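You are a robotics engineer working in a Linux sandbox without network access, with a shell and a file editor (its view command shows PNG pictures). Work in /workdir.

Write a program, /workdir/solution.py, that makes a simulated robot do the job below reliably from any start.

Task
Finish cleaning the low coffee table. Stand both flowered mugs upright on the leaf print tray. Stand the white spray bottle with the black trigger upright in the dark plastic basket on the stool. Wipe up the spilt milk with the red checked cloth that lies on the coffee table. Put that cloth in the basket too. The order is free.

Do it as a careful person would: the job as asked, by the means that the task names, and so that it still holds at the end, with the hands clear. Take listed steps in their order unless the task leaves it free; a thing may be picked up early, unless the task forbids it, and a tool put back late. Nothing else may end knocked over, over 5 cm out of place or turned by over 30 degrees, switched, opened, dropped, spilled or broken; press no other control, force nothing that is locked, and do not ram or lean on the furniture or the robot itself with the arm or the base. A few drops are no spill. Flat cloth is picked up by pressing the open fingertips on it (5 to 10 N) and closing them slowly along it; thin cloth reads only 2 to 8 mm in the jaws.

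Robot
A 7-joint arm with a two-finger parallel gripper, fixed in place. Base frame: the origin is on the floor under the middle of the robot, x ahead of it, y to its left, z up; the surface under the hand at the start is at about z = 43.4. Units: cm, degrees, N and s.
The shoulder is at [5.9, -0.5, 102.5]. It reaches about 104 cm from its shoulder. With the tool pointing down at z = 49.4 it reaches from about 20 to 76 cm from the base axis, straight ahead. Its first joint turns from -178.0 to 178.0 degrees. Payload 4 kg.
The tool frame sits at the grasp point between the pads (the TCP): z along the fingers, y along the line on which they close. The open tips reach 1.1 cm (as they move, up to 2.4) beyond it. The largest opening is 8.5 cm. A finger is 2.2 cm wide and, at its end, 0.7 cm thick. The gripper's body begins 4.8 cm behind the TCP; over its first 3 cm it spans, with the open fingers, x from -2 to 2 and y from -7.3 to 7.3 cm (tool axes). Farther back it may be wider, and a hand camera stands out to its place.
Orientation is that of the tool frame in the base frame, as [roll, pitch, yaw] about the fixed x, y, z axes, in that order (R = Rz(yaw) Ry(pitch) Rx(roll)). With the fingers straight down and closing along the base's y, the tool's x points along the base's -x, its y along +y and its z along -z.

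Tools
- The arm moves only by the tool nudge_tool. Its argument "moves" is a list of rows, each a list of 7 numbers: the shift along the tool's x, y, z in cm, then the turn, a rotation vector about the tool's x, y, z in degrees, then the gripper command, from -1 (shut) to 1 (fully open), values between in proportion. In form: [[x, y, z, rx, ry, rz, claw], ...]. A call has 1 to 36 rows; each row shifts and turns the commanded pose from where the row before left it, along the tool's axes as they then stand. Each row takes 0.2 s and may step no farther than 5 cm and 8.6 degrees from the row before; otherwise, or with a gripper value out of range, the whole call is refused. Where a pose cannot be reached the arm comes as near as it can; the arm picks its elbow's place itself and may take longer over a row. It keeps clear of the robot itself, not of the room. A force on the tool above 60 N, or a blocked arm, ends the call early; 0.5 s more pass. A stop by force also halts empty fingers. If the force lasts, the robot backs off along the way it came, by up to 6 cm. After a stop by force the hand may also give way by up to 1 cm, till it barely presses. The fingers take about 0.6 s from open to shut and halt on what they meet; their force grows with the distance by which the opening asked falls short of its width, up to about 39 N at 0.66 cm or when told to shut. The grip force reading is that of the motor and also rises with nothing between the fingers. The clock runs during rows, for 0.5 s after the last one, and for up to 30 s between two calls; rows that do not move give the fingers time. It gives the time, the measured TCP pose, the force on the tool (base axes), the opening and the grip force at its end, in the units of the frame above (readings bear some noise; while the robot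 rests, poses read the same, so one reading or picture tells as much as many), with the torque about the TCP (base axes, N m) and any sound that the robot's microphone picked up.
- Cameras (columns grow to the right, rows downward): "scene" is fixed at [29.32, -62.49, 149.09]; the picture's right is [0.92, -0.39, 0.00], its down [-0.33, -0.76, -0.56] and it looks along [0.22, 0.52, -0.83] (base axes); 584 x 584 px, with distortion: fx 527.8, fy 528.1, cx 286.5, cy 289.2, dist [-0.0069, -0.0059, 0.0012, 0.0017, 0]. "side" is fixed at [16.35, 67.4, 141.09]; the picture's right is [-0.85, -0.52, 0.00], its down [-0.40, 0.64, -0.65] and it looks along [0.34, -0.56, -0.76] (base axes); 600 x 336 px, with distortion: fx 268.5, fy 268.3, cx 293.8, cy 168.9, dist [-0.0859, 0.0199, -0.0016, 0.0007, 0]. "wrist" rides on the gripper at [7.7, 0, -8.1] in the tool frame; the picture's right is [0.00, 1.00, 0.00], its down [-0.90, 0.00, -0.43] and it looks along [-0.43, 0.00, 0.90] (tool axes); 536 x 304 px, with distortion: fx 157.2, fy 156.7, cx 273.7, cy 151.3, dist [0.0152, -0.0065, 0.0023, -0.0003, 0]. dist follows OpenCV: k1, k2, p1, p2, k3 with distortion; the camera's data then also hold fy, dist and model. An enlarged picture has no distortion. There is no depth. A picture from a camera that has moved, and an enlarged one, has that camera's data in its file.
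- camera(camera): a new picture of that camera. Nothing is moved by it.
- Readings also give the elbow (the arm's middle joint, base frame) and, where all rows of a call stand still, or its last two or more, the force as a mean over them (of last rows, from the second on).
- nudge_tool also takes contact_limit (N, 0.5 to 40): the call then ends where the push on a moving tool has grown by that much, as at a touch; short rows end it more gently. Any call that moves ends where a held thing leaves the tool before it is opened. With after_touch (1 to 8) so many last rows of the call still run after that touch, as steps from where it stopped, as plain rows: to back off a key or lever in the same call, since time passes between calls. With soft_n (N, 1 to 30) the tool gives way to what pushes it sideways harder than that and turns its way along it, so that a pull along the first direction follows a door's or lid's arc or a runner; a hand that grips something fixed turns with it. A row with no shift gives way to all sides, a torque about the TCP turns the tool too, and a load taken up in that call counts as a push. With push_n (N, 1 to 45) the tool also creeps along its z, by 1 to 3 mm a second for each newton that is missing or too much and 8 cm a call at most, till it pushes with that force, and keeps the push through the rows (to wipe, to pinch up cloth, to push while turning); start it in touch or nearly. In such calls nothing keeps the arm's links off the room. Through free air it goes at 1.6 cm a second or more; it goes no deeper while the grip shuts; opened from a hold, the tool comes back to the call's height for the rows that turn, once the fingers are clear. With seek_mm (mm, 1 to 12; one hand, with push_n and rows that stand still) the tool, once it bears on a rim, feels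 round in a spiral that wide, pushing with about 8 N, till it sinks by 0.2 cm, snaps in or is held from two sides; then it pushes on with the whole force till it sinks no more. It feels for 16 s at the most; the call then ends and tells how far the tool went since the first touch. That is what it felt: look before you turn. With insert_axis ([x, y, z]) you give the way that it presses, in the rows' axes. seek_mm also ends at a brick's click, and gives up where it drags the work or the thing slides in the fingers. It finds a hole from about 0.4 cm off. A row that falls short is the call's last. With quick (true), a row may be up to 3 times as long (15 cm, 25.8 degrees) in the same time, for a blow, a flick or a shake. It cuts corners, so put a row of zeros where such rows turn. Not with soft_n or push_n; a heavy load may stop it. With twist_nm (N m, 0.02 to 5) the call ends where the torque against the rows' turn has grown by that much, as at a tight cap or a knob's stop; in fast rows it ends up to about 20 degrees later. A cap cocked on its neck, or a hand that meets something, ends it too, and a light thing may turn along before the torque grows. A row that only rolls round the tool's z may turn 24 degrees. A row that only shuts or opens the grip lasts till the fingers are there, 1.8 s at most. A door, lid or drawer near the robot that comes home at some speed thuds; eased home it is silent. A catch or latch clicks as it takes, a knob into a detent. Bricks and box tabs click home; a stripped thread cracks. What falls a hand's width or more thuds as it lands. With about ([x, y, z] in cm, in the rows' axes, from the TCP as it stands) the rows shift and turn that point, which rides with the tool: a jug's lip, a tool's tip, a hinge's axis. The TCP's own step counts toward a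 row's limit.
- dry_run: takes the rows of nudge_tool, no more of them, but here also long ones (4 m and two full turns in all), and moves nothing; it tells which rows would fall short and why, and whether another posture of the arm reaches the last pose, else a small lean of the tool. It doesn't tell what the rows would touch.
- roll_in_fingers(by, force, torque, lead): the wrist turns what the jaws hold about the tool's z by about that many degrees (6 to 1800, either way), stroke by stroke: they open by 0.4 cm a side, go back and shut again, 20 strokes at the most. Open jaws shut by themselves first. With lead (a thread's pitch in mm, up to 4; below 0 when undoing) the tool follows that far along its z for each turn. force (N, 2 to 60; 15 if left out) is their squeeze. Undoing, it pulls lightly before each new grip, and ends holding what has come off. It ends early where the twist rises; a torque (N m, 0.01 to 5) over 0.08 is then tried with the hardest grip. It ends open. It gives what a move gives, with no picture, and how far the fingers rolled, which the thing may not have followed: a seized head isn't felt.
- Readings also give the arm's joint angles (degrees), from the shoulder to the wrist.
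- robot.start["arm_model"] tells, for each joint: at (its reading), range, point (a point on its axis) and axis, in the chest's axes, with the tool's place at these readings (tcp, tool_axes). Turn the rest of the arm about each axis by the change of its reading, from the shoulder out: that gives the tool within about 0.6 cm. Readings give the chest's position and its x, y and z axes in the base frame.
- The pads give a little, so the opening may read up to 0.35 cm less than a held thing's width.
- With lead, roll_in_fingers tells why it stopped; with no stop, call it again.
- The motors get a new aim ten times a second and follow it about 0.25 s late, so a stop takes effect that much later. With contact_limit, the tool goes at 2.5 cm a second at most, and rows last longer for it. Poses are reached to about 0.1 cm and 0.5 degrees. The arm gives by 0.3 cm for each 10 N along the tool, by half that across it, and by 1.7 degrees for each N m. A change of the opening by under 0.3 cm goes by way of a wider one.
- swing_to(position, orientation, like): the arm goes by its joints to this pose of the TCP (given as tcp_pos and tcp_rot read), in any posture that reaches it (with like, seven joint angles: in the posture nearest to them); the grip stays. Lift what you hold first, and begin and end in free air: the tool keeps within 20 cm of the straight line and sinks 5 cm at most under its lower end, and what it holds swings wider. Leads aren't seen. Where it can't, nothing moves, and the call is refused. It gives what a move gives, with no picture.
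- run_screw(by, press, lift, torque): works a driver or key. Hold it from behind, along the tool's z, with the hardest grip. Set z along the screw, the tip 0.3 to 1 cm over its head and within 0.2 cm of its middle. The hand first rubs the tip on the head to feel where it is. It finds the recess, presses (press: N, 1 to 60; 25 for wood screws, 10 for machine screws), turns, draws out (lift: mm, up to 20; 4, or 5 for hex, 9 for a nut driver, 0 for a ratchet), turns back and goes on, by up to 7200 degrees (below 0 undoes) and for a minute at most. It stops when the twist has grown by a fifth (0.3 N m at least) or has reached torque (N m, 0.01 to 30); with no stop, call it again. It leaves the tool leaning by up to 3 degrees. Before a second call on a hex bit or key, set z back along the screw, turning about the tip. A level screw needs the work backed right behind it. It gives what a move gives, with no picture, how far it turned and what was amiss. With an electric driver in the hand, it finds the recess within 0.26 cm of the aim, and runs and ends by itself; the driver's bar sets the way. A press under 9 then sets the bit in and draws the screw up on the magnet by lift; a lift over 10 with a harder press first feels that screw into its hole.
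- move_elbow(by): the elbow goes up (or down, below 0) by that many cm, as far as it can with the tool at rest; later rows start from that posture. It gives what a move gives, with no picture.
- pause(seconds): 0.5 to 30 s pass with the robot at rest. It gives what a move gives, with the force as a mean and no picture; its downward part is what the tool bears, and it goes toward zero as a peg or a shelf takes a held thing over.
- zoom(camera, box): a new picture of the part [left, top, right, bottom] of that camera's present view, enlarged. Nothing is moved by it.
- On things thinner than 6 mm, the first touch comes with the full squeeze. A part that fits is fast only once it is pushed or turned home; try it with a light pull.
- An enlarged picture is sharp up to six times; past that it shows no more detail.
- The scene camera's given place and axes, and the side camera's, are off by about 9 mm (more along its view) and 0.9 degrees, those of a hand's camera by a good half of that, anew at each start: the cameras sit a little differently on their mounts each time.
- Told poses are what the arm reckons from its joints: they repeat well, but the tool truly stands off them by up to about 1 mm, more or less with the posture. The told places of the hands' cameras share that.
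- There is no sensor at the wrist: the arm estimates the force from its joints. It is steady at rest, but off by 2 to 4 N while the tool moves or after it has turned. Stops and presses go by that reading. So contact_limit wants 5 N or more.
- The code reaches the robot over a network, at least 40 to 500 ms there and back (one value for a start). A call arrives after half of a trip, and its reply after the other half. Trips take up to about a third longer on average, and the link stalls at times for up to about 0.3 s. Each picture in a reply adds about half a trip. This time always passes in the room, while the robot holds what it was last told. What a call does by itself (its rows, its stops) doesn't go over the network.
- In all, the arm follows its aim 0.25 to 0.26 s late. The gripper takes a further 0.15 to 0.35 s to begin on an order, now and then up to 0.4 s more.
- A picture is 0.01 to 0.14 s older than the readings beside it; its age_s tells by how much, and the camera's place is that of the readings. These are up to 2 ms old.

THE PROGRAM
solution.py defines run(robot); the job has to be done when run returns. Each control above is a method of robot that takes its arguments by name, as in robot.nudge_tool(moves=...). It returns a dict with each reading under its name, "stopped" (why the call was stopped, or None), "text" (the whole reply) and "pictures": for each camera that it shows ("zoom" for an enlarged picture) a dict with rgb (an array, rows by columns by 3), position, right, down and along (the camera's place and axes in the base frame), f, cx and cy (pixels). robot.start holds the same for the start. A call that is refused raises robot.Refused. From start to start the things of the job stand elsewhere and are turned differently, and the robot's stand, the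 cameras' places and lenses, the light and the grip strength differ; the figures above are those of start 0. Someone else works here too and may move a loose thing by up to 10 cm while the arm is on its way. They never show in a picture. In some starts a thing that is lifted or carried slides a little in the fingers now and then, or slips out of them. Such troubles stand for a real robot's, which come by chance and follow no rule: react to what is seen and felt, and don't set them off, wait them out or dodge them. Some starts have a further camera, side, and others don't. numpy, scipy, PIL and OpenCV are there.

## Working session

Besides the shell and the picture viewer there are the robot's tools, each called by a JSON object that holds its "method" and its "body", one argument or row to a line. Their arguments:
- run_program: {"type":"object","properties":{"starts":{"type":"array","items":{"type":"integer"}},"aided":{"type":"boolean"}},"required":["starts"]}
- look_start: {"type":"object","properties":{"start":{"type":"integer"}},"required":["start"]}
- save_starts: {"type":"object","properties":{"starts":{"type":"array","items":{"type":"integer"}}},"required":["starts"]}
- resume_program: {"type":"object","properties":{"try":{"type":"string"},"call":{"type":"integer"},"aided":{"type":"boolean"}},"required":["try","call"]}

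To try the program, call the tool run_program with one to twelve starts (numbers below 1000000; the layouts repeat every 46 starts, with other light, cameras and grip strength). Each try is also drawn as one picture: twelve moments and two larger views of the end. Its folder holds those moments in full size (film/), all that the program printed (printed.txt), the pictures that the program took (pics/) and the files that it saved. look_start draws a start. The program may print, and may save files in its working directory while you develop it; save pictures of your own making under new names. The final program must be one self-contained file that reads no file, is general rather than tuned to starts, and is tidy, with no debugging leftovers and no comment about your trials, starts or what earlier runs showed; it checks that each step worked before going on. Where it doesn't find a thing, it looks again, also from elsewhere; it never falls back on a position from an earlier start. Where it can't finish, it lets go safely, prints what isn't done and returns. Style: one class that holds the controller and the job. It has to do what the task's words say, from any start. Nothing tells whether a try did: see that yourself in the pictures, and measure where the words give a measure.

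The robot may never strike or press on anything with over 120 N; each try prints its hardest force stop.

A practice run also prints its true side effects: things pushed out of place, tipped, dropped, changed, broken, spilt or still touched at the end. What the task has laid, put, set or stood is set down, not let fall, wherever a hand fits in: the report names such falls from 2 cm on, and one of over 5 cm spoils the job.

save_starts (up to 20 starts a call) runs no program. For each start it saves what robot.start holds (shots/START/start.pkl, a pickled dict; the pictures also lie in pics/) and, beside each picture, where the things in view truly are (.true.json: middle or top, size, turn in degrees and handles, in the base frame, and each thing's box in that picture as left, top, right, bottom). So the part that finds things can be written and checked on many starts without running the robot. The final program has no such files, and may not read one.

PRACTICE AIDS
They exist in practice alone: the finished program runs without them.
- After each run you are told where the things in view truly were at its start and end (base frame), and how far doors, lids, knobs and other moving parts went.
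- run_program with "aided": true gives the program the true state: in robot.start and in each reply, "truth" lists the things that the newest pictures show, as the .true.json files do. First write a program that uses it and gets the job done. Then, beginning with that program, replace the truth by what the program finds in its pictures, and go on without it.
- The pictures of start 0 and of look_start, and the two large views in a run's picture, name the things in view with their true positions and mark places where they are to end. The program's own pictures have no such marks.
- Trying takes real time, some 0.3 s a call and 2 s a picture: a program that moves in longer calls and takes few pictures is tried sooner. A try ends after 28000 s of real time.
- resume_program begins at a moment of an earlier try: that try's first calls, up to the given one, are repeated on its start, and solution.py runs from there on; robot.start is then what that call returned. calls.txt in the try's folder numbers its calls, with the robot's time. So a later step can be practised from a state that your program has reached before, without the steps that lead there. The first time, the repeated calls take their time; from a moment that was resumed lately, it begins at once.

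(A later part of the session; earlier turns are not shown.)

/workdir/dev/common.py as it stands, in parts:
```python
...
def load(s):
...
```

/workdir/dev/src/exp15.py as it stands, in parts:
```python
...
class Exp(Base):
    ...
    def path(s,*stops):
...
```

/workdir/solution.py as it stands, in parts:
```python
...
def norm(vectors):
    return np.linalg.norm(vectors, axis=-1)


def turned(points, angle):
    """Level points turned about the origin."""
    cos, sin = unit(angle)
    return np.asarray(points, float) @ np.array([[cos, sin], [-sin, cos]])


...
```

View /workdir/dev/a.png

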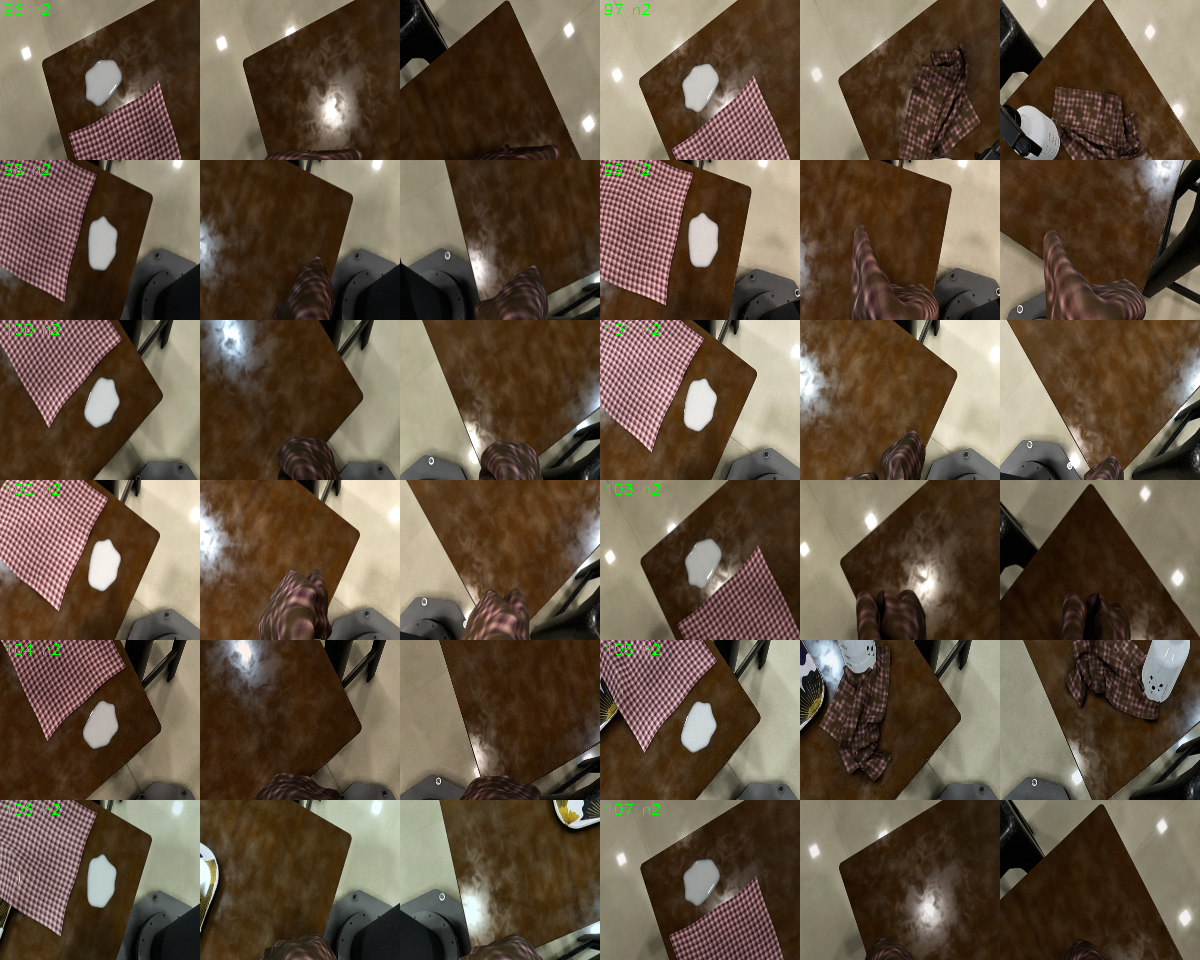

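{"method": "run_program", "body": {
  "starts": [108,109,110,111,113,114,117,118,119,120,121,122]
}}

```text
start 108: the program ran to its end; ended at 376 s after 217 calls; force stops 0; side effects: none; picture: runs/042_start108/film.png
truly, at the start (base frame, cm): flowered mug middle [39.2, 59.2, 47.7], turned 88.0 degrees; leaf print tray top [68.9, 42.3, 43.7], turned -70.0 degrees; flowered mug middle [55.4, 13.2, 47.7], turned 14.0 degrees; spray bottle middle [77.0, -1.0, 52.0], turned -90.0 degrees; plastic basket top [62.2, -40.1, 45.3], turned -89.0 degrees; checked cloth middle [57.1, -5.2, 43.5], its own corners [[43.8, 8.5, 43.5], [43.4, -17.5, 43.5], [69.7, -18.3, 43.5], [70.1, 7.8, 43.5]], 100% lying open; plastic basket middle [62.2, -40.1, 50.7], turned -89.0 degrees
truly, at the end (base frame, cm): flowered mug middle [72.9, 37.0, 48.0], turned 19.0 degrees; leaf print tray top [68.9, 42.3, 43.7], turned -70.0 degrees; flowered mug middle [68.0, 49.6, 48.0], turned 49.0 degrees; spray bottle middle [57.3, -40.4, 53.9], turned -39.0 degrees; plastic basket top [62.2, -40.1, 45.3], turned -89.0 degrees; checked cloth middle [66.5, -38.9, 47.3], its own corners [[64.1, -37.7, 45.4], [63.7, -36.7, 46.2], [73.4, -37.7, 49.0], [72.1, -38.3, 45.4]], 16% lying open; plastic basket middle [62.2, -40.1, 50.7], turned -89.0 degrees; leaf print tray middle [68.9, 42.3, 44.2], turned -70.0 degrees
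truly, parts that move: black spray nozzle turns from 0 (shut) to 90 (open) degrees: 90 at the start, 90 to 90 on the way, 90 at the end; black spray trigger turns from 0 (shut) to 22 (open) degrees: -0 at the start, -0 to -0 on the way, -0 at the end

start 109: the program ran to its end; ended at 352 s after 188 calls; force stops 0; side effects: none; picture: runs/042_start109/film.png
truly, at the start (base frame, cm): flowered mug middle [86.8, 6.1, 47.7], turned 46.0 degrees; leaf print tray top [54.9, -7.6, 43.7], turned -144.0 degrees; flowered mug middle [59.3, 37.8, 47.7], turned -178.0 degrees; spray bottle middle [25.7, 20.9, 52.0], turned 135.0 degrees; plastic basket top [9.1, 62.9, 45.3], turned 45.0 degrees; checked cloth middle [33.7, 41.0, 43.5], its own corners [[52.8, 40.8, 43.5], [34.7, 59.5, 43.5], [15.6, 41.4, 43.5], [33.7, 22.7, 43.5]], 100% lying open; plastic basket middle [9.1, 62.9, 50.7], turned 45.0 degrees; black spray nozzle middle [29.9, 16.7, 64.0], turned to 90.0 degrees (shut 0.0, open 90.0); black spray trigger middle [29.1, 17.5, 60.6], turned to -0.0 degrees (shut 0.0, open 22.0); spray head middle [26.3, 20.4, 54.6], turned 135.0 degrees
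truly, at the end (base frame, cm): flowered mug middle [61.3, -3.1, 48.0], turned 23.0 degrees; leaf print tray top [54.9, -7.6, 43.7], turned -144.0 degrees; flowered mug middle [48.1, -10.7, 48.0], turned 166.0 degrees; spray bottle middle [12.4, 59.5, 53.9], turned 84.0 degrees; plastic basket top [9.1, 62.9, 45.3], turned 45.0 degrees; checked cloth middle [6.4, 66.3, 47.8], its own corners [[6.9, 71.2, 45.4], [7.6, 70.4, 46.7], [8.0, 62.9, 45.7], [6.0, 59.2, 45.5]], 17% lying open; plastic basket middle [9.1, 62.9, 50.7], turned 45.0 degrees; leaf print tray middle [54.9, -7.6, 44.2], turned -144.0 degrees
truly, parts that move: black spray nozzle turns from 0 (shut) to 90 (open) degrees: 90 at the start, 90 to 90 on the way, 90 at the end; black spray trigger turns from 0 (shut) to 22 (open) degrees: -0 at the start, -0 to -0 on the way, -0 at the end

start 110: the program ran to its end; ended at 393 s after 234 calls; force stops 0; side effects: none; picture: runs/042_start110/film.png
truly, at the start (base frame, cm): flowered mug middle [54.5, 53.0, 47.7], turned -59.0 degrees; leaf print tray top [79.0, 33.4, 43.7], turned -90.0 degrees; flowered mug middle [60.9, 23.7, 47.7], turned 52.0 degrees; spray bottle middle [82.0, 3.4, 52.0], turned -90.0 degrees; plastic basket top [69.3, -32.3, 45.3], turned 161.0 degrees; checked cloth middle [62.1, 4.9, 43.5], its own corners [[48.8, 18.5, 43.5], [48.4, -7.5, 43.5], [74.7, -8.2, 43.5], [74.5, 17.2, 45.8]], 100% lying open; plastic basket middle [69.3, -32.3, 50.7], turned 161.0 degrees
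truly, at the end (base frame, cm): flowered mug middle [77.7, 25.9, 48.0], turned -145.0 degrees; leaf print tray top [79.0, 33.4, 43.7], turned -90.0 degrees; flowered mug middle [80.4, 40.2, 48.0], turned 28.0 degrees; spray bottle middle [67.9, -37.1, 53.9], turned 149.0 degrees; plastic basket top [69.3, -32.3, 45.3], turned 161.0 degrees; checked cloth middle [71.2, -28.2, 47.4], its own corners [[68.9, -23.7, 45.7], [68.1, -22.3, 45.4], [76.3, -31.0, 45.7], [76.0, -31.0, 45.5]], 18% lying open; plastic basket middle [69.3, -32.3, 50.7], turned 161.0 degrees; leaf print tray middle [79.0, 33.4, 44.2], turned -90.0 degrees
truly, parts that move: black spray nozzle turns from 0 (shut) to 90 (open) degrees: 90 at the start, 90 to 90 on the way, 90 at the end; black spray trigger turns from 0 (shut) to 22 (open) degrees: -0 at the start, -0 to -0 on the way, -0 at the end

start 111: the program ran to its end; ended at 323 s after 197 calls; force stops 0; side effects: none; picture: runs/042_start111/film.png
truly, at the start (base frame, cm): flowered mug middle [75.9, 19.8, 47.7], turned 16.0 degrees; leaf print tray top [55.5, 2.1, 43.7], turned 172.0 degrees; flowered mug middle [59.1, 37.4, 47.7], turned 36.0 degrees; spray bottle middle [23.1, 30.7, 52.0], turned 135.0 degrees; plastic basket top [8.8, 67.5, 45.3], turned -46.0 degrees; checked cloth middle [33.7, 48.1, 43.5], its own corners [[52.8, 47.9, 43.5], [34.7, 66.5, 43.5], [15.6, 48.5, 43.5], [33.7, 29.8, 43.5]], 100% lying open; plastic basket middle [8.8, 67.5, 50.7], turned -46.0 degrees; black spray nozzle middle [27.2, 26.5, 64.0], turned to 90.0 degrees (shut 0.0, open 90.0); black spray trigger middle [26.4, 27.3, 60.6], turned to -0.0 degrees (shut 0.0, open 22.0); spray head middle [23.6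, 30.1, 54.6], turned 135.0 degrees; leaf print tray middle [55.5, 2.1, 44.2], turned 172.0 degrees
truly, at the end (base frame, cm): flowered mug middle [49.7, 4.7, 48.0], turned 77.0 degrees; leaf print tray top [55.5, 2.1, 43.7], turned 172.0 degrees; flowered mug middle [63.7, 1.3, 48.0], turned 2.0 degrees; spray bottle middle [5.1, 64.1, 53.9], turned 91.0 degrees; plastic basket top [8.8, 67.5, 45.3], turned -46.0 degrees; checked cloth middle [11.7, 70.9, 47.9], its own corners [[13.7, 74.0, 45.4], [9.3, 77.3, 45.6], [13.0, 68.2, 45.4], [12.8, 66.2, 45.4]], 17% lying open; plastic basket middle [8.8, 67.5, 50.7], turned -46.0 degrees; leaf print tray middle [55.5, 2.1, 44.2], turned 172.0 degrees
truly, parts that move: black spray nozzle turns from 0 (shut) to 90 (open) degrees: 90 at the start, 90 to 90 on the way, 90 at the end; black spray trigger turns from 0 (shut) to 22 (open) degrees: -0 at the start, -0 to -0 on the way, -0 at the end

start 113: the program ran to its end; ended at 361 s after 225 calls; force stops 0; side effects: none; picture: runs/042_start113/film.png
truly, at the start (base frame, cm): flowered mug middle [74.9, 8.1, 47.7], turned 44.0 degrees; leaf print tray top [79.6, -23.7, 43.7], turned -137.0 degrees; flowered mug middle [61.4, -4.5, 47.7], turned -61.0 degrees; spray bottle middle [52.8, -49.1, 52.0], turned -135.0 degrees; plastic basket top [12.6, -74.2, 45.3], turned 139.0 degrees; checked cloth middle [29.7, -44.0, 43.5], its own corners [[29.9, -24.9, 43.5], [11.2, -43.1, 43.5], [29.3, -62.2, 43.5], [48.0, -44.0, 43.5]], 100% lying open; plastic basket middle [12.6, -74.2, 50.7], turned 139.0 degrees; black spray nozzle middle [57.0, -44.9, 64.0], turned to 90.0 degrees (shut 0.0, open 90.0); spray head middle [53.3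, -48.5, 54.6], turned -135.0 degrees; black spray trigger middle [56.1, -45.7, 60.6], turned to -0.0 degrees (shut 0.0, open 22.0)
truly, at the end (base frame, cm): flowered mug middle [76.2, -29.5, 48.0], turned -52.0 degrees; leaf print tray top [79.6, -23.7, 43.7], turned -137.0 degrees; flowered mug middle [85.8, -20.4, 48.0], turned -30.0 degrees; spray bottle middle [15.9, -70.7, 53.9], turned -82.0 degrees; plastic basket top [12.6, -74.3, 45.3], turned 139.0 degrees; checked cloth middle [11.8, -78.6, 47.9], its own corners [[11.6, -74.0, 45.4], [9.1, -80.6, 45.4], [10.7, -85.6, 45.4], [12.0, -74.2, 45.4]], 19% lying open; plastic basket middle [12.6, -74.3, 50.7], turned 139.0 degrees; leaf print tray middle [79.6, -23.7, 44.2], turned -137.0 degrees
truly, parts that move: black spray nozzle turns from 0 (shut) to 90 (open) degrees: 90 at the start, 90 to 90 on the way, 90 at the end; black spray trigger turns from 0 (shut) to 22 (open) degrees: -0 at the start, -0 to -0 on the way, -0 at the end
cloth into the basket: the cloth isn't on the table

start 114: the program ran to its end; ended at 420 s after 225 calls; force stops 0; side effects: none; picture: runs/042_start114/film.png
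truly, at the start (base frame, cm): flowered mug middle [8.9, 74.0, 47.7], turned -153.0 degrees; leaf print tray top [46.4, 70.0, 43.7], turned 121.0 degrees; flowered mug middle [31.5, 53.7, 47.7], turned 32.0 degrees; spray bottle middle [64.9, 50.8, 52.0], turned -45.0 degrees; checked cloth middle [51.3, 43.9, 43.7], its own corners [[32.3, 44.2, 43.5], [50.4, 25.5, 43.5], [69.3, 43.9, 43.5], [51.2, 61.6, 43.8]], 100% lying open; plastic basket middle [78.3, 22.0, 50.7], turned -24.0 degrees; spray head middle [64.3, 51.3, 54.6], turned -45.0 degrees; black spray nozzle middle [60.7, 55.0, 64.0], turned to 90.0 degrees (shut 0.0, open 90.0); black spray trigger middle [61.5, 54.2, 60.6], turned to -0.0 degrees (shut 0.0, open 22.0)
truly, at the end (base frame, cm): flowered mug middle [48.2, 63.3, 48.0], turned -140.0 degrees; leaf print tray top [46.4, 70.0, 43.7], turned 121.0 degrees; flowered mug middle [43.9, 77.1, 48.0], turned 73.0 degrees; spray bottle middle [76.4, 17.3, 53.9], turned -166.0 degrees; plastic basket top [78.3, 22.0, 45.3], turned -24.0 degrees; checked cloth middle [78.5, 26.7, 46.9], its own corners [[78.5, 23.1, 45.4], [74.9, 22.5, 45.5], [69.5, 17.4, 45.4], [86.6, 27.0, 45.4]], 25% lying open; plastic basket middle [78.3, 22.0, 50.7], turned -24.0 degrees; spray head middle [77.1, 17.4, 56.5], turned -166.0 degrees; black spray nozzle middle [82.2, 18.7, 65.9], turned to 90.0 degrees (shut 0.0, open 90.0); black spray trigger middle [81.1, 18.4, 62.5], turned to -0.0 degrees (shut 0.0, open 22.0)
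truly, parts that move: black spray nozzle turns from 0 (shut) to 90 (open) degrees: 90 at the start, 90 to 90 on the way, 90 at the end; black spray trigger turns from 0 (shut) to 22 (open) degrees: -0 at the start, -0 to -0 on the way, -0 at the end

start 117: the program ran to its end; ended at 326 s after 206 calls; force stops 0; side effects: none; picture: runs/042_start117/film.png
truly, at the start (base frame, cm): flowered mug middle [45.0, 38.1, 47.7], turned 92.0 degrees; leaf print tray top [81.5, 28.1, 43.7], turned -99.0 degrees; flowered mug middle [58.6, 17.1, 47.7], turned -2.0 degrees; spray bottle middle [82.0, -8.2, 52.0], turned -90.0 degrees; plastic basket top [66.5, -49.3, 45.3], turned -73.0 degrees; checked cloth middle [62.1, -10.2, 43.5], its own corners [[48.8, 3.5, 43.5], [48.4, -22.5, 43.5], [74.7, -23.3, 43.5], [75.1, 2.8, 43.5]], 100% lying open; plastic basket middle [66.5, -49.3, 50.7], turned -73.0 degrees
truly, at the end (base frame, cm): flowered mug middle [82.2, 21.8, 48.0], turned -4.0 degrees; leaf print tray top [81.5, 28.1, 43.7], turned -99.0 degrees; flowered mug middle [84.0, 35.4, 48.0], turned 34.0 degrees; spray bottle middle [62.0, -50.9, 53.9], turned -42.0 degrees; plastic basket top [66.6, -49.3, 45.3], turned -73.0 degrees; checked cloth middle [71.7, -48.5, 48.0], its own corners [[71.2, -46.5, 45.4], [69.0, -48.7, 45.4], [77.2, -53.2, 45.4], [74.4, -52.5, 45.6]], 17% lying open; plastic basket middle [66.6, -49.3, 50.7], turned -73.0 degrees; leaf print tray middle [81.5, 28.1, 44.2], turned -99.0 degrees
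truly, parts that move: black spray nozzle turns from 0 (shut) to 90 (open) degrees: 90 at the start, 90 to 90 on the way, 90 at the end; black spray trigger turns from 0 (shut) to 22 (open) degrees: -0 at the start, -0 to -0 on the way, -0 at the end

start 118: the program ran to its end; ended at 391 s after 200 calls; force stops 0; side effects: none; picture: runs/042_start118/film.png
truly, at the start (base frame, cm): flowered mug middle [26.5, 66.8, 47.7], turned 125.0 degrees; leaf print tray top [62.3, 53.0, 43.7], turned -67.0 degrees; flowered mug middle [23.5, 38.5, 47.7], turned -107.0 degrees; spray bottle middle [61.9, 20.0, 52.0], turned -90.0 degrees; plastic basket top [52.2, -10.1, 45.3], turned -88.0 degrees; checked cloth middle [47.3, 24.9, 43.6], its own corners [[33.8, 38.4, 43.5], [33.6, 12.4, 43.5], [59.9, 12.2, 43.6], [60.0, 37.8, 44.3]], 100% lying open; plastic basket middle [52.2, -10.1, 50.7], turned -88.0 degrees; spray head middle [61.9, 20.8, 54.6], turned -90.0 degrees; black spray nozzle middle [61.9, 25.9, 64.0], turned to 90.0 degrees (shut 0.0, open 90.0); black spray trigger middle [61.9, 24.8, 60.6], turned to -0.0 degrees (shut 0.0, open 22.0)
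truly, at the end (base frame, cm): flowered mug middle [60.9, 44.8, 48.0], turned 2.0 degrees; leaf print tray top [58.3, 50.9, 43.7], turned -85.0 degrees; flowered mug middle [56.0, 57.5, 48.0], turned 172.0 degrees; spray bottle middle [47.2, -10.3, 53.9], turned 136.0 degrees; plastic basket top [52.2, -10.1, 45.3], turned -88.0 degrees; checked cloth middle [56.5, -8.1, 47.2], its own corners [[51.7, -11.9, 45.4], [53.5, -6.7, 46.0], [45.0, -2.8, 45.4], [57.4, -17.5, 46.3]], 25% lying open; plastic basket middle [52.2, -10.1, 50.7], turned -88.0 degrees; spray head middle [47.7, -10.8, 56.5], turned 136.0 degrees; black spray nozzle middle [51.5, -14.4, 65.9], turned to 90.0 degrees (shut 0.0, open 90.0)
truly, parts that move: black spray nozzle turns from 0 (shut) to 90 (open) degrees: 90 at the start, 90 to 90 on the way, 90 at the end; black spray trigger turns from 0 (shut) to 22 (open) degrees: -0 at the start, -0 to -0 on the way, -0 at the end

start 119: the program ran to its end; ended at 342 s after 200 calls; force stops 0; side effects: none; picture: runs/042_start119/film.png
truly, at the start (base frame, cm): flowered mug middle [59.5, 60.3, 47.7], turned -61.0 degrees; leaf print tray top [76.9, 31.6, 43.7], turned -50.0 degrees; flowered mug middle [44.9, 27.9, 47.7], turned 4.0 degrees; spray bottle middle [82.0, 3.5, 52.0], turned -90.0 degrees; plastic basket top [69.6, -28.1, 45.3], turned -93.0 degrees; checked cloth middle [62.1, 4.8, 43.5], its own corners [[48.8, 18.5, 43.5], [48.4, -7.5, 43.5], [74.7, -8.2, 43.5], [75.1, 17.8, 43.5]], 100% lying open; plastic basket middle [69.6, -28.1, 50.7], turned -93.0 degrees
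truly, at the end (base frame, cm): flowered mug middle [81.5, 25.1, 48.0], turned -95.0 degrees; leaf print tray top [76.9, 31.6, 43.7], turned -50.0 degrees; flowered mug middle [74.6, 37.5, 48.0], turned 38.0 degrees; spray bottle middle [75.2, -28.6, 53.9], turned 158.0 degrees; plastic basket top [69.6, -28.1, 45.3], turned -93.0 degrees; checked cloth middle [66.5, -27.1, 47.8], its own corners [[64.4, -24.6, 45.4], [63.6, -22.3, 45.4], [70.6, -26.9, 45.4], [70.4, -28.0, 45.4]], 15% lying open; plastic basket middle [69.6, -28.1, 50.7], turned -93.0 degrees; leaf print tray middle [76.9, 31.6, 44.2], turned -50.0 degrees
truly, parts that move: black spray nozzle turns from 0 (shut) to 90 (open) degrees: 90 at the start, 90 to 90 on the way, 90 at the end; black spray trigger turns from 0 (shut) to 22 (open) degrees: -0 at the start, -0 to -0 on the way, -0 at the end

start 120: the program ran to its end; ended at 423 s after 222 calls; force stops 0; side effects: none; picture: runs/042_start120/film.png
truly, at the start (base frame, cm): flowered mug middle [45.9, 28.4, 47.7], turned -168.0 degrees; leaf print tray top [73.1, 30.7, 43.7], turned 82.0 degrees; flowered mug middle [53.9, 12.3, 47.7], turned -93.0 degrees; spray bottle middle [72.0, -10.8, 52.0], turned -90.0 degrees; plastic basket top [58.7, -45.1, 45.3], turned 67.0 degrees; checked cloth middle [52.1, -10.2, 43.5], its own corners [[38.8, 3.5, 43.5], [38.4, -22.5, 43.5], [64.7, -23.3, 43.5], [65.1, 2.8, 43.5]], 100% lying open; plastic basket middle [58.7, -45.1, 50.7], turned 67.0 degrees; black spray nozzle middle [72.0, -4.9, 64.0], turned to 90.0 degrees (shut 0.0, open 90.0); black spray trigger middle [72.0, -6.0, 60.6], turned to -0.0 degrees (shut 0.0, open 22.0); spray head middle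 [72.0, -10.0, 54.6], turned -90.0 degrees
truly, at the end (base frame, cm): flowered mug middle [72.3, 37.0, 48.0], turned 173.0 degrees; leaf print tray top [73.1, 30.7, 43.7], turned 82.0 degrees; flowered mug middle [70.9, 23.4, 48.0], turned -144.0 degrees; spray bottle middle [54.2, -43.3, 53.9], turned -41.0 degrees; plastic basket top [58.7, -45.1, 45.3], turned 67.0 degrees; checked cloth middle [61.7, -45.9, 48.7], its own corners [[54.6, -36.9, 45.4], [53.7, -45.8, 57.5], [61.7, -51.9, 45.5], [63.0, -50.2, 45.4]], 23% lying open; plastic basket middle [58.7, -45.1, 50.7], turned 67.0 degrees; leaf print tray middle [73.1, 30.7, 44.2], turned 82.0 degrees
truly, parts that move: black spray nozzle turns from 0 (shut) to 90 (open) degrees: 90 at the start, 90 to 90 on the way, 90 at the end; black spray trigger turns from 0 (shut) to 22 (open) degrees: -0 at the start, -0 to -0 on the way, -0 at the end

start 121: the program ran to its end; ended at 303 s after 192 calls; force stops 0; side effects: none; picture: runs/042_start121/film.png
truly, at the start (base frame, cm): flowered mug middle [73.8, 24.9, 47.7], turned -74.0 degrees; leaf print tray top [56.8, 1.9, 43.7], turned -149.0 degrees; flowered mug middle [56.9, 44.5, 47.7], turned -159.0 degrees; spray bottle middle [28.3, 25.5, 52.0], turned 135.0 degrees; plastic basket top [4.0, 70.3, 45.3], turned 94.0 degrees; checked cloth middle [33.7, 48.1, 43.5], its own corners [[52.8, 47.9, 43.5], [34.7, 66.5, 43.5], [15.6, 48.5, 43.5], [33.7, 29.8, 43.5]], 100% lying open; plastic basket middle [4.0, 70.3, 50.7], turned 94.0 degrees; spray head middle [28.8, 24.9, 54.6], turned 135.0 degrees; black spray nozzle middle [32.5, 21.3, 64.0], turned to 90.0 degrees (shut 0.0, open 90.0); black spray trigger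 middle [31.7, 22.1, 60.6], turned to -0.0 degrees (shut 0.0, open 22.0)
truly, at the end (base frame, cm): flowered mug middle [63.5, 3.8, 48.0], turned -45.0 degrees; leaf print tray top [56.8, 1.9, 43.7], turned -149.0 degrees; flowered mug middle [49.7, -1.4, 48.0], turned 178.0 degrees; spray bottle middle [-1.1, 70.0, 53.9], turned 85.0 degrees; plastic basket top [4.0, 70.3, 45.3], turned 94.0 degrees; checked cloth middle [8.4, 69.7, 47.6], its own corners [[8.5, 72.5, 45.4], [6.0, 68.0, 45.9], [13.0, 66.3, 45.4], [13.1, 64.2, 45.6]], 17% lying open; plastic basket middle [4.0, 70.3, 50.7], turned 94.0 degrees; leaf print tray middle [56.8, 1.9, 44.2], turned -149.0 degrees
truly, parts that move: black spray nozzle turns from 0 (shut) to 90 (open) degrees: 90 at the start, 90 to 90 on the way, 90 at the end; black spray trigger turns from 0 (shut) to 22 (open) degrees: -0 at the start, -0 to -0 on the way, -0 at the end

start 122: the program ran to its end; ended at 387 s after 206 calls; force stops 0; side effects: none; picture: runs/042_start122/film.png
truly, at the start (base frame, cm): flowered mug middle [40.0, 51.8, 47.7], turned -42.0 degrees; leaf print tray top [66.4, 35.9, 43.7], turned -92.0 degrees; flowered mug middle [53.1, 7.9, 47.7], turned -84.0 degrees; spray bottle middle [72.0, -6.8, 52.0], turned -90.0 degrees; plastic basket top [54.8, -57.9, 45.3], turned -95.0 degrees; checked cloth middle [52.1, -20.2, 43.5], its own corners [[38.8, -6.5, 43.5], [38.4, -32.5, 43.5], [64.7, -33.3, 43.5], [65.1, -7.2, 43.5]], 100% lying open; plastic basket middle [54.8, -57.9, 50.7], turned -95.0 degrees; black spray nozzle middle [72.0, -0.9, 64.0], turned to 90.0 degrees (shut 0.0, open 90.0); black spray trigger middle [72.0, -2.0, 60.6], turned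 to -0.0 degrees (shut 0.0, open 22.0)
truly, at the end (base frame, cm): flowered mug middle [65.0, 28.5, 48.0], turned -138.0 degrees; leaf print tray top [66.4, 35.9, 43.7], turned -92.0 degrees; flowered mug middle [68.5, 42.7, 48.0], turned 19.0 degrees; spray bottle middle [50.0, -57.5, 53.9], turned -53.0 degrees; plastic basket top [54.8, -57.9, 45.3], turned -95.0 degrees; checked cloth middle [60.3, -59.2, 47.6], its own corners [[56.9, -55.9, 45.4], [58.6, -58.9, 45.9], [61.0, -63.5, 45.4], [63.0, -59.2, 45.4]], 18% lying open; plastic basket middle [54.8, -57.9, 50.7], turned -95.0 degrees; leaf print tray middle [66.4, 35.9, 44.2], turned -92.0 degrees
truly, parts that move: black spray nozzle turns from 0 (shut) to 90 (open) degrees: 90 at the start, 90 to 90 on the way, 90 at the end; black spray trigger turns from 0 (shut) to 22 (open) degrees: -0 at the start, -0 to -0 on the way, -0 at the end
```

```bash
cd /workdir/dev; python3 mk.py 042; cp a.png b.png; cat > lp.py <<'E'
import sys,glob,cv2,numpy as np
# lp.py w cols RUN_start:lo:hi ...
w,cols=int(sys.argv[1]),int(sys.argv[2]);T=[]
for a in sys.argv[3:]:
    r,s,lo,hi=a.split(':')
    for f in sorted(glob.glob(f'../runs/{r}_start{s}/pics/*.png'))[int(lo):int(hi) or None]:
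        im=cv2.imread(f);k=min(w/im.shape[1],.8*w/im.shape[0]);im=cv2.resize(im,None,fx=k,fy=k,interpolation=cv2.INTER_AREA)
        t=np.zeros((int(.8*w)+1,w+1,3),np.uint8);t[:im.shape[0],:im.shape[1]]=im;cv2.putText(t,s+':'+f.split('/')[-1][:3],(3,14),0,.5,(0,255,0),1);T.append(t)
while len(T)%cols:T.append(T[0]*0)
cv2.imwrite('a.png',np.vstack([np.hstack(T[i:i+cols]) for i in range(0,len(T),cols)]))
E
python3 lp.py 210 6 042:113:-23:-5 042:120:-12:-6
```

```text
(no output)
```

View /workdir/dev/a.png

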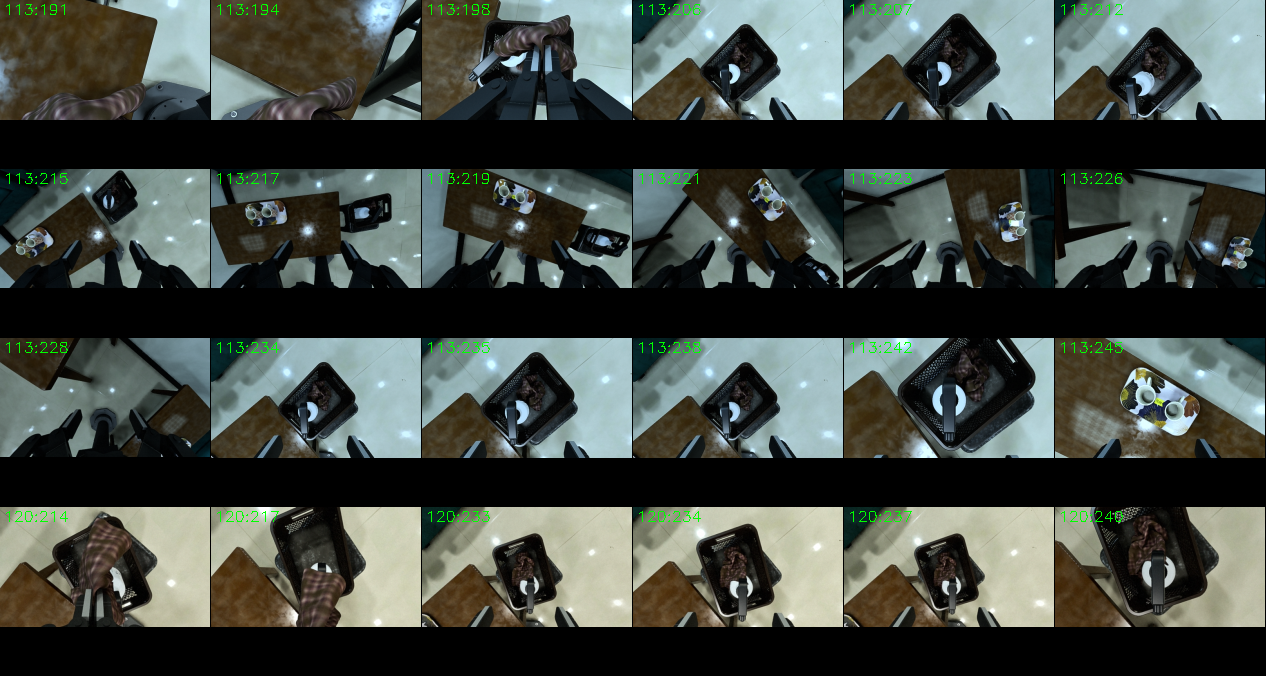

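View /workdir/runs/042_start118/film.png

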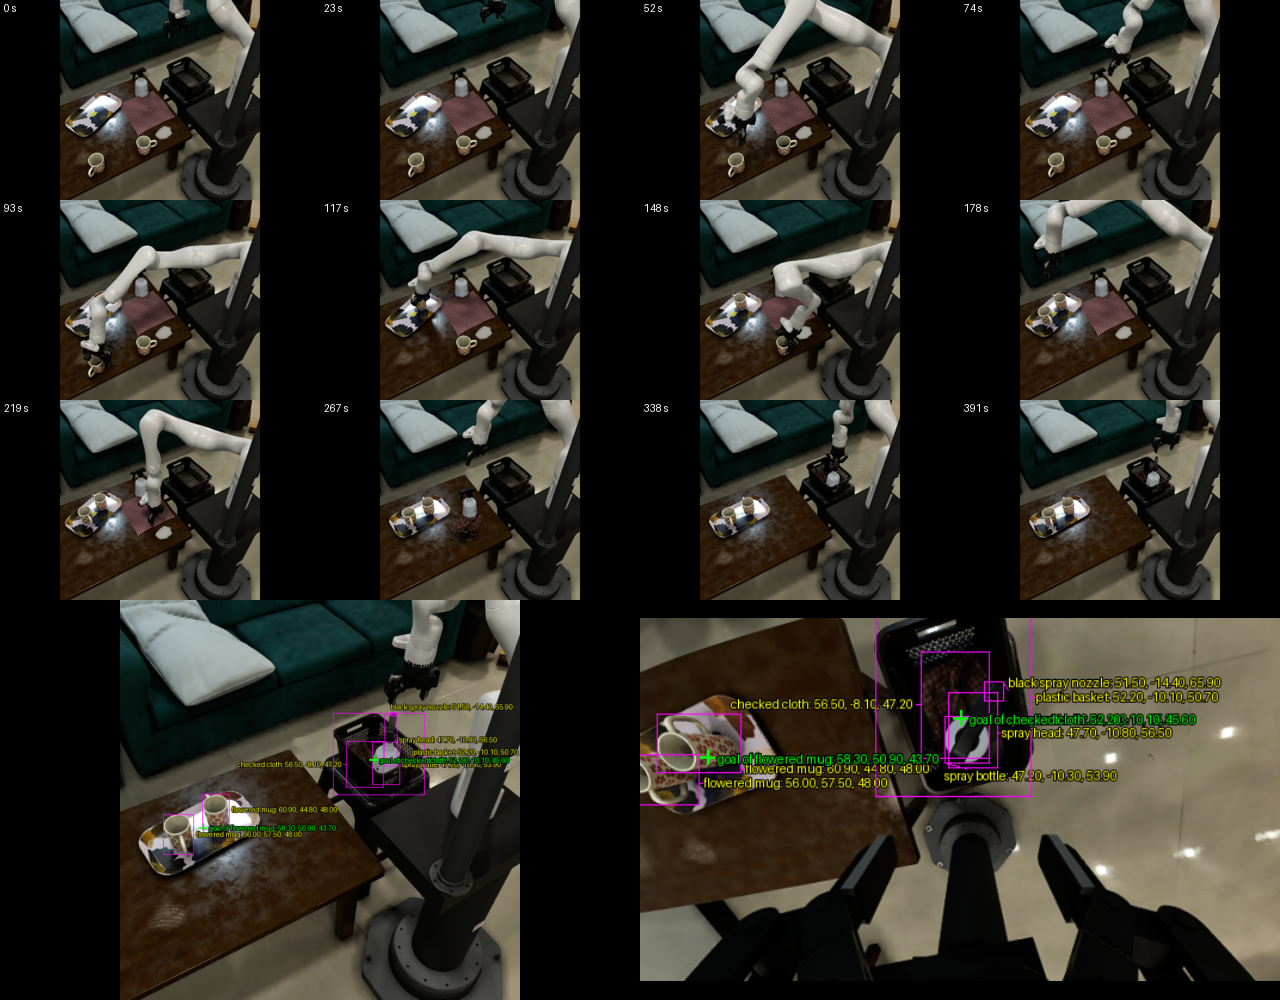

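View /workdir/dev/b.png

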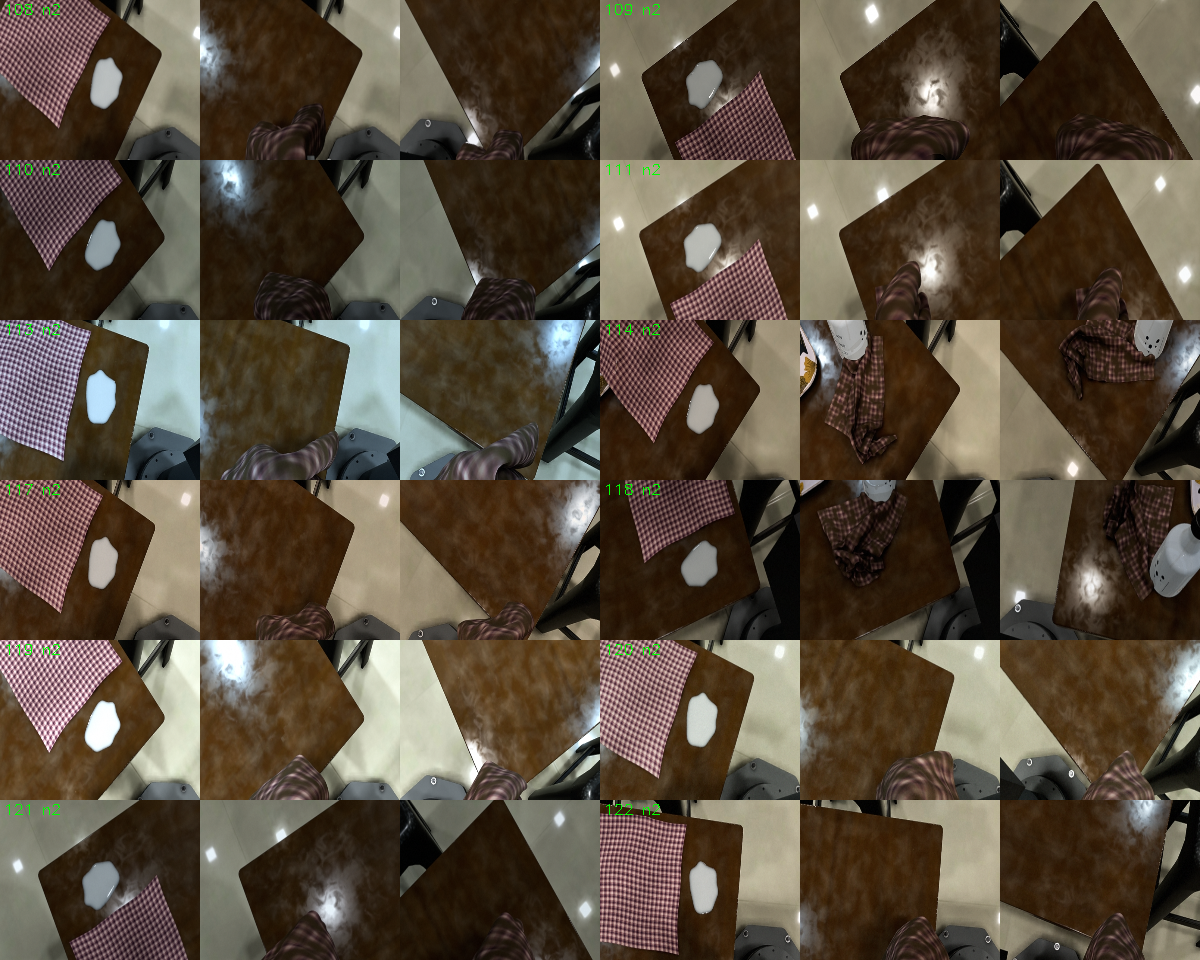

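```bash
cd /workdir/dev; ls -d ../runs/*_start{26,72,118,164,210} 2>/dev/null; for d in ../runs/*_start{26,72}; do echo $d; grep -h "SEE tray" $d/log.txt | cut -c1-80 | sed -n '1p;$p'; done; python3 lp.py 310 4 042:118:-24:-8
```

```text
../runs/008_start26
../runs/020_start26
../runs/032_start72
../runs/042_start118
../runs/008_start26
../runs/020_start26
   # SEE tray True [62.2 53.3] 113 moved 1.1 score 0.72 sup 0.87 g -0.02  
   # SEE tray True [60.2 52.4] 104 moved 0.1 score 0.68 sup 0.85 g -0.02  
../runs/032_start72
   # SEE tray True [62.4 53.1] 112 moved 0.3 score 0.66 sup 0.89 g -0.02  
   # SEE tray True [58.4 51.2] 95 moved 0.0 score 0.63 sup 0.88 g -0.03  
```

View /workdir/dev/a.png

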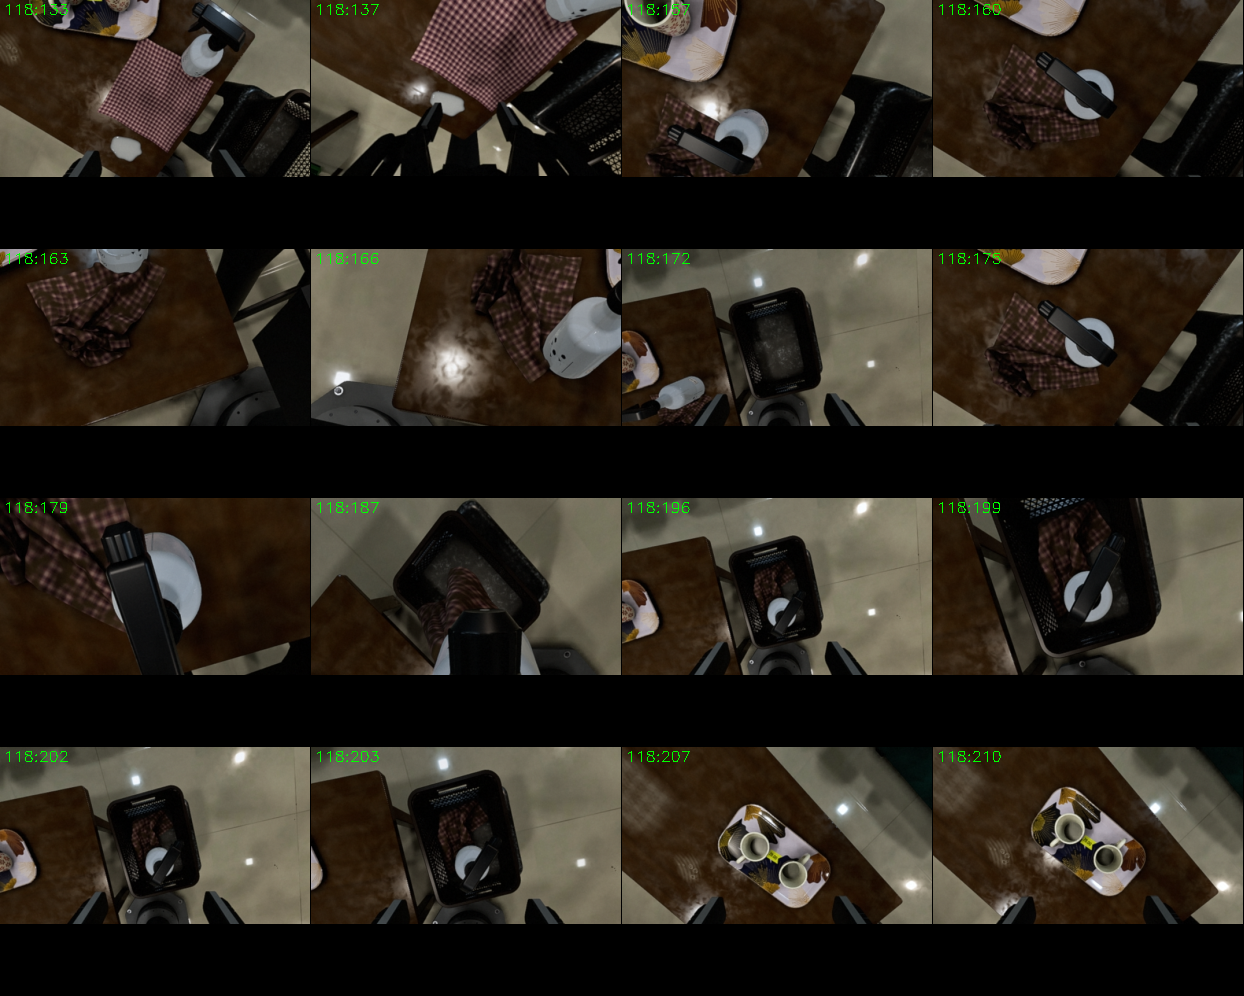

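```bash
cd /workdir/dev; cat > ct.py <<'E'
import glob,json,numpy as np,sys
sys.path.insert(0,'..');sys.dont_write_bytecode=True
from solution import *
for s in range(36):
    T={}
    for f in glob.glob(f'../shots/{s}/pics/*.true.json'):
        J=json.load(open(f));J=J if isinstance(J,list) else J.get('things',J)
        for t in J: T.setdefault(t['name'],t)
    c=T['checked cloth'];t=T['leaf print tray'];oc=np.array(c['own_corners'])
    tr=SimpleNamespace(xy=np.array(t.get('top',t.get('centre')))[:2],yaw=t['yaw'])
    u=np.linspace(0,1,27)[:,None,None];v=np.linspace(0,1,27)[None,:,None]
    P=((1-u)*(1-v)*oc[0]+u*(1-v)*oc[1]+u*v*oc[2]+(1-u)*v*oc[3]).reshape(-1,3)
    q=abs(turned(P[:,:2]-tr.xy,-tr.yaw))-(12,4.5);d=5.5-norm(q.clip(0))-q.max(1).clip(None,0)
    if d.max()>-2.5: print(s,'overlap %.1f'%d.max(),oc[:,2],c['centre'][2])
E
python3 ct.py; ls ../runs/041_start106/pics | grep png | tr '\n' ' '
```

```text
9 overlap 1.0 [43.5 43.5 43.5 44.9] 43.5
11 overlap -0.6 [43.5 43.5 43.5 43.5] 43.5
12 overlap -0.7 [43.5 43.5 43.5 43.5] 43.5
13 overlap 5.5 [43.5 43.5 43.5 43.8] 43.8
14 overlap 9.8 [43.5 43.5 43.5 43.8] 43.7
18 overlap 1.3 [43.5 43.5 43.5 45.8] 43.5
22 overlap 7.8 [43.5 43.5 43.5 43.8] 43.7
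24 overlap 2.9 [44.9 43.5 43.5 45.8] 43.6
26 overlap 1.8 [43.5 43.5 43.6 44.3] 43.6
27 overlap -0.2 [43.5 43.5 43.5 43.5] 43.5
000_scene.png 000_side.png 000_wrist.png 001_wrist.png 005_wrist.png 008_wrist.png 010_wrist.png 013_wrist.png 015_wrist.png 018_wrist.png 020_wrist.png 023_zoom.png 025_zoom.png 028_zoom.png 031_zoom.png 035_zoom.png 038_zoom.png 042_zoom.png 046_zoom.png 049_zoom.png 053_zoom.png 056_zoom.png 060_zoom.png 070_zoom.png 080_zoom.png 083_zoom.png 087_zoom.png 090_zoom.png 093_zoom.png 098_zoom.png 107_zoom.png 116_zoom.png 119_zoom.png 123_zoom.png 126_zoom.png 129_zoom.png 133_zoom.png 137_zoom.png 145_zoom.png 154_zoom.png 157_zoom.png 160_zoom.png 164_zoom.png 167_zoom.png 173_zoom.png 176_wrist.png 193_zoom.png 196_zoom.png 201_zoom.png 211_zoom.png 212_zoom.png 215_zoom.png 218_zoom.png 222_zoom.png 225_zoom.png 228_zoom.png 231_zoom.png 234_zoom.png 237_zoom.png 
```

```bash
cd /workdir/dev; python3 lp.py 310 4 041:106:17:18 041:106:20:21 041:106:42:43 041:106:45:46 041:105:17:18 041:105:20:21 042:114:17:18 042:114:20:21 042:118:17:18 042:118:20:21 042:110:17:18 041:101:17:18; python3 - <<'E'
import cv2,numpy as np
im=cv2.imread('a.png');h=im.shape[0]//3
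cv2.imwrite('a.png',np.vstack([im[i*h:i*h+180] for i in range(3)]))
E
```

```text
(no output)
```

View /workdir/dev/a.png

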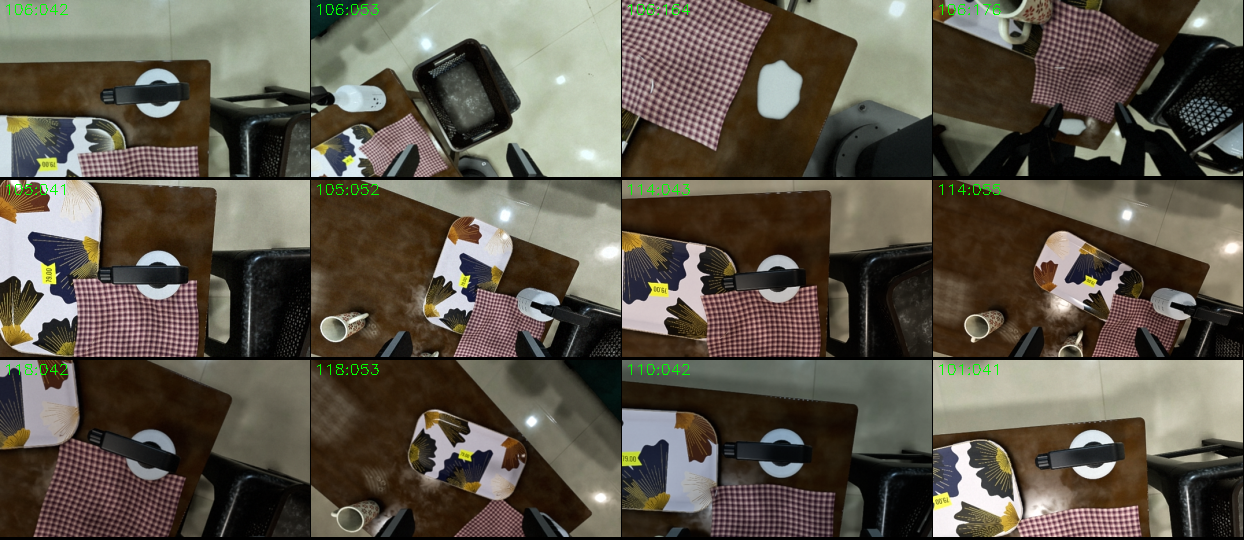

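```bash
cd /workdir/dev; cat zz.py; for s in 0 46 92; do cat ../runs/040_start$s/printed.txt | cut -c1-500; done; python3 zz.py 040 0,46 scene "0,1,2,3,4,5" 260 5 2>&1 | tail -3
```

```text
# zz.py RUN starts cam sel w cols [crop]
import sys
exec(open('rl.py').read())
r=int(sys.argv[1]);ims=[]
for s in map(int,sys.argv[2].split(',')):
    d=pickle.load(open(f'/workdir/runs/{r:03d}_start{s}/data.pkl','rb'))
    for cam in sys.argv[3].split(','):
        L=[x for x in d if x['cam']==cam and x['n'] and (cam=='wrist' or 'peek' in x['tag'])]
        for k in eval(sys.argv[4]):
            if not -len(L)<=k<len(L): ims.append(np.zeros((50,100,3)));continue
            im=L[k]['pic']['rgb']
            if len(sys.argv)>7 and cam=='wrist': im=eval('im['+sys.argv[7]+']')
            w=int(sys.argv[5]);im=np.uint8(255*(im/255.)**.7);k_=w/max(im.shape[:2]);im=cv2.resize(im,None,fx=k_,fy=k_,interpolation=cv2.INTER_AREA if k_<1 else cv2.INTER_CUBIC)
            im=np.pad(im,((0,0),(0,w-im.shape[1]),(0,0)));cv2.putText(im,f"{s}:{L[k]['n']}",(3,14),0,.5,(255,255,0),1);ims.append(im)
sheet(ims,int(sys.argv[6]),int(sys.argv[5]))
0 5 taut d10 mv9.7 z48 t0 w0.19|a-8 j7 -68|r0 M0.23 F3 d9 mv1.1 z48 t0 w0.19|r1 M0.22 F3 d7 mv1.6 z48 t0 w0.19|r2 M0.39 F2 d7 mv0.7 z48 t0 w0.19|r3 M2.60 F26 d7 mv0.7 z48 t6 w0.19|drag d9 mv9.9 z47 t73 w0.19
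46 5 taut d10 mv9.5 z48 t0 w0.19|a-9 j7 -75|r0 M-0.33 F4 d8 mv1.3 z48 t0 w0.19|r1 M0.00 F5 d7 mv1.1 z48 t0 w0.19|r2 M0.21 F3 d7 mv0.7 z48 t1 w0.19|r3 M2.55 F24 d7 mv0.6 z48 t8 w0.16|drag d9 mv9.1 z46 t86 w0.19cat: ../runs/040_start92/printed.txt: No such file or directory
```

```bash
cd /workdir/dev; python3 zz.py 040 0,46 scene,side "0,2,3,4" 310 4 2>&1 | tail -3
```

```text
(no output)
```

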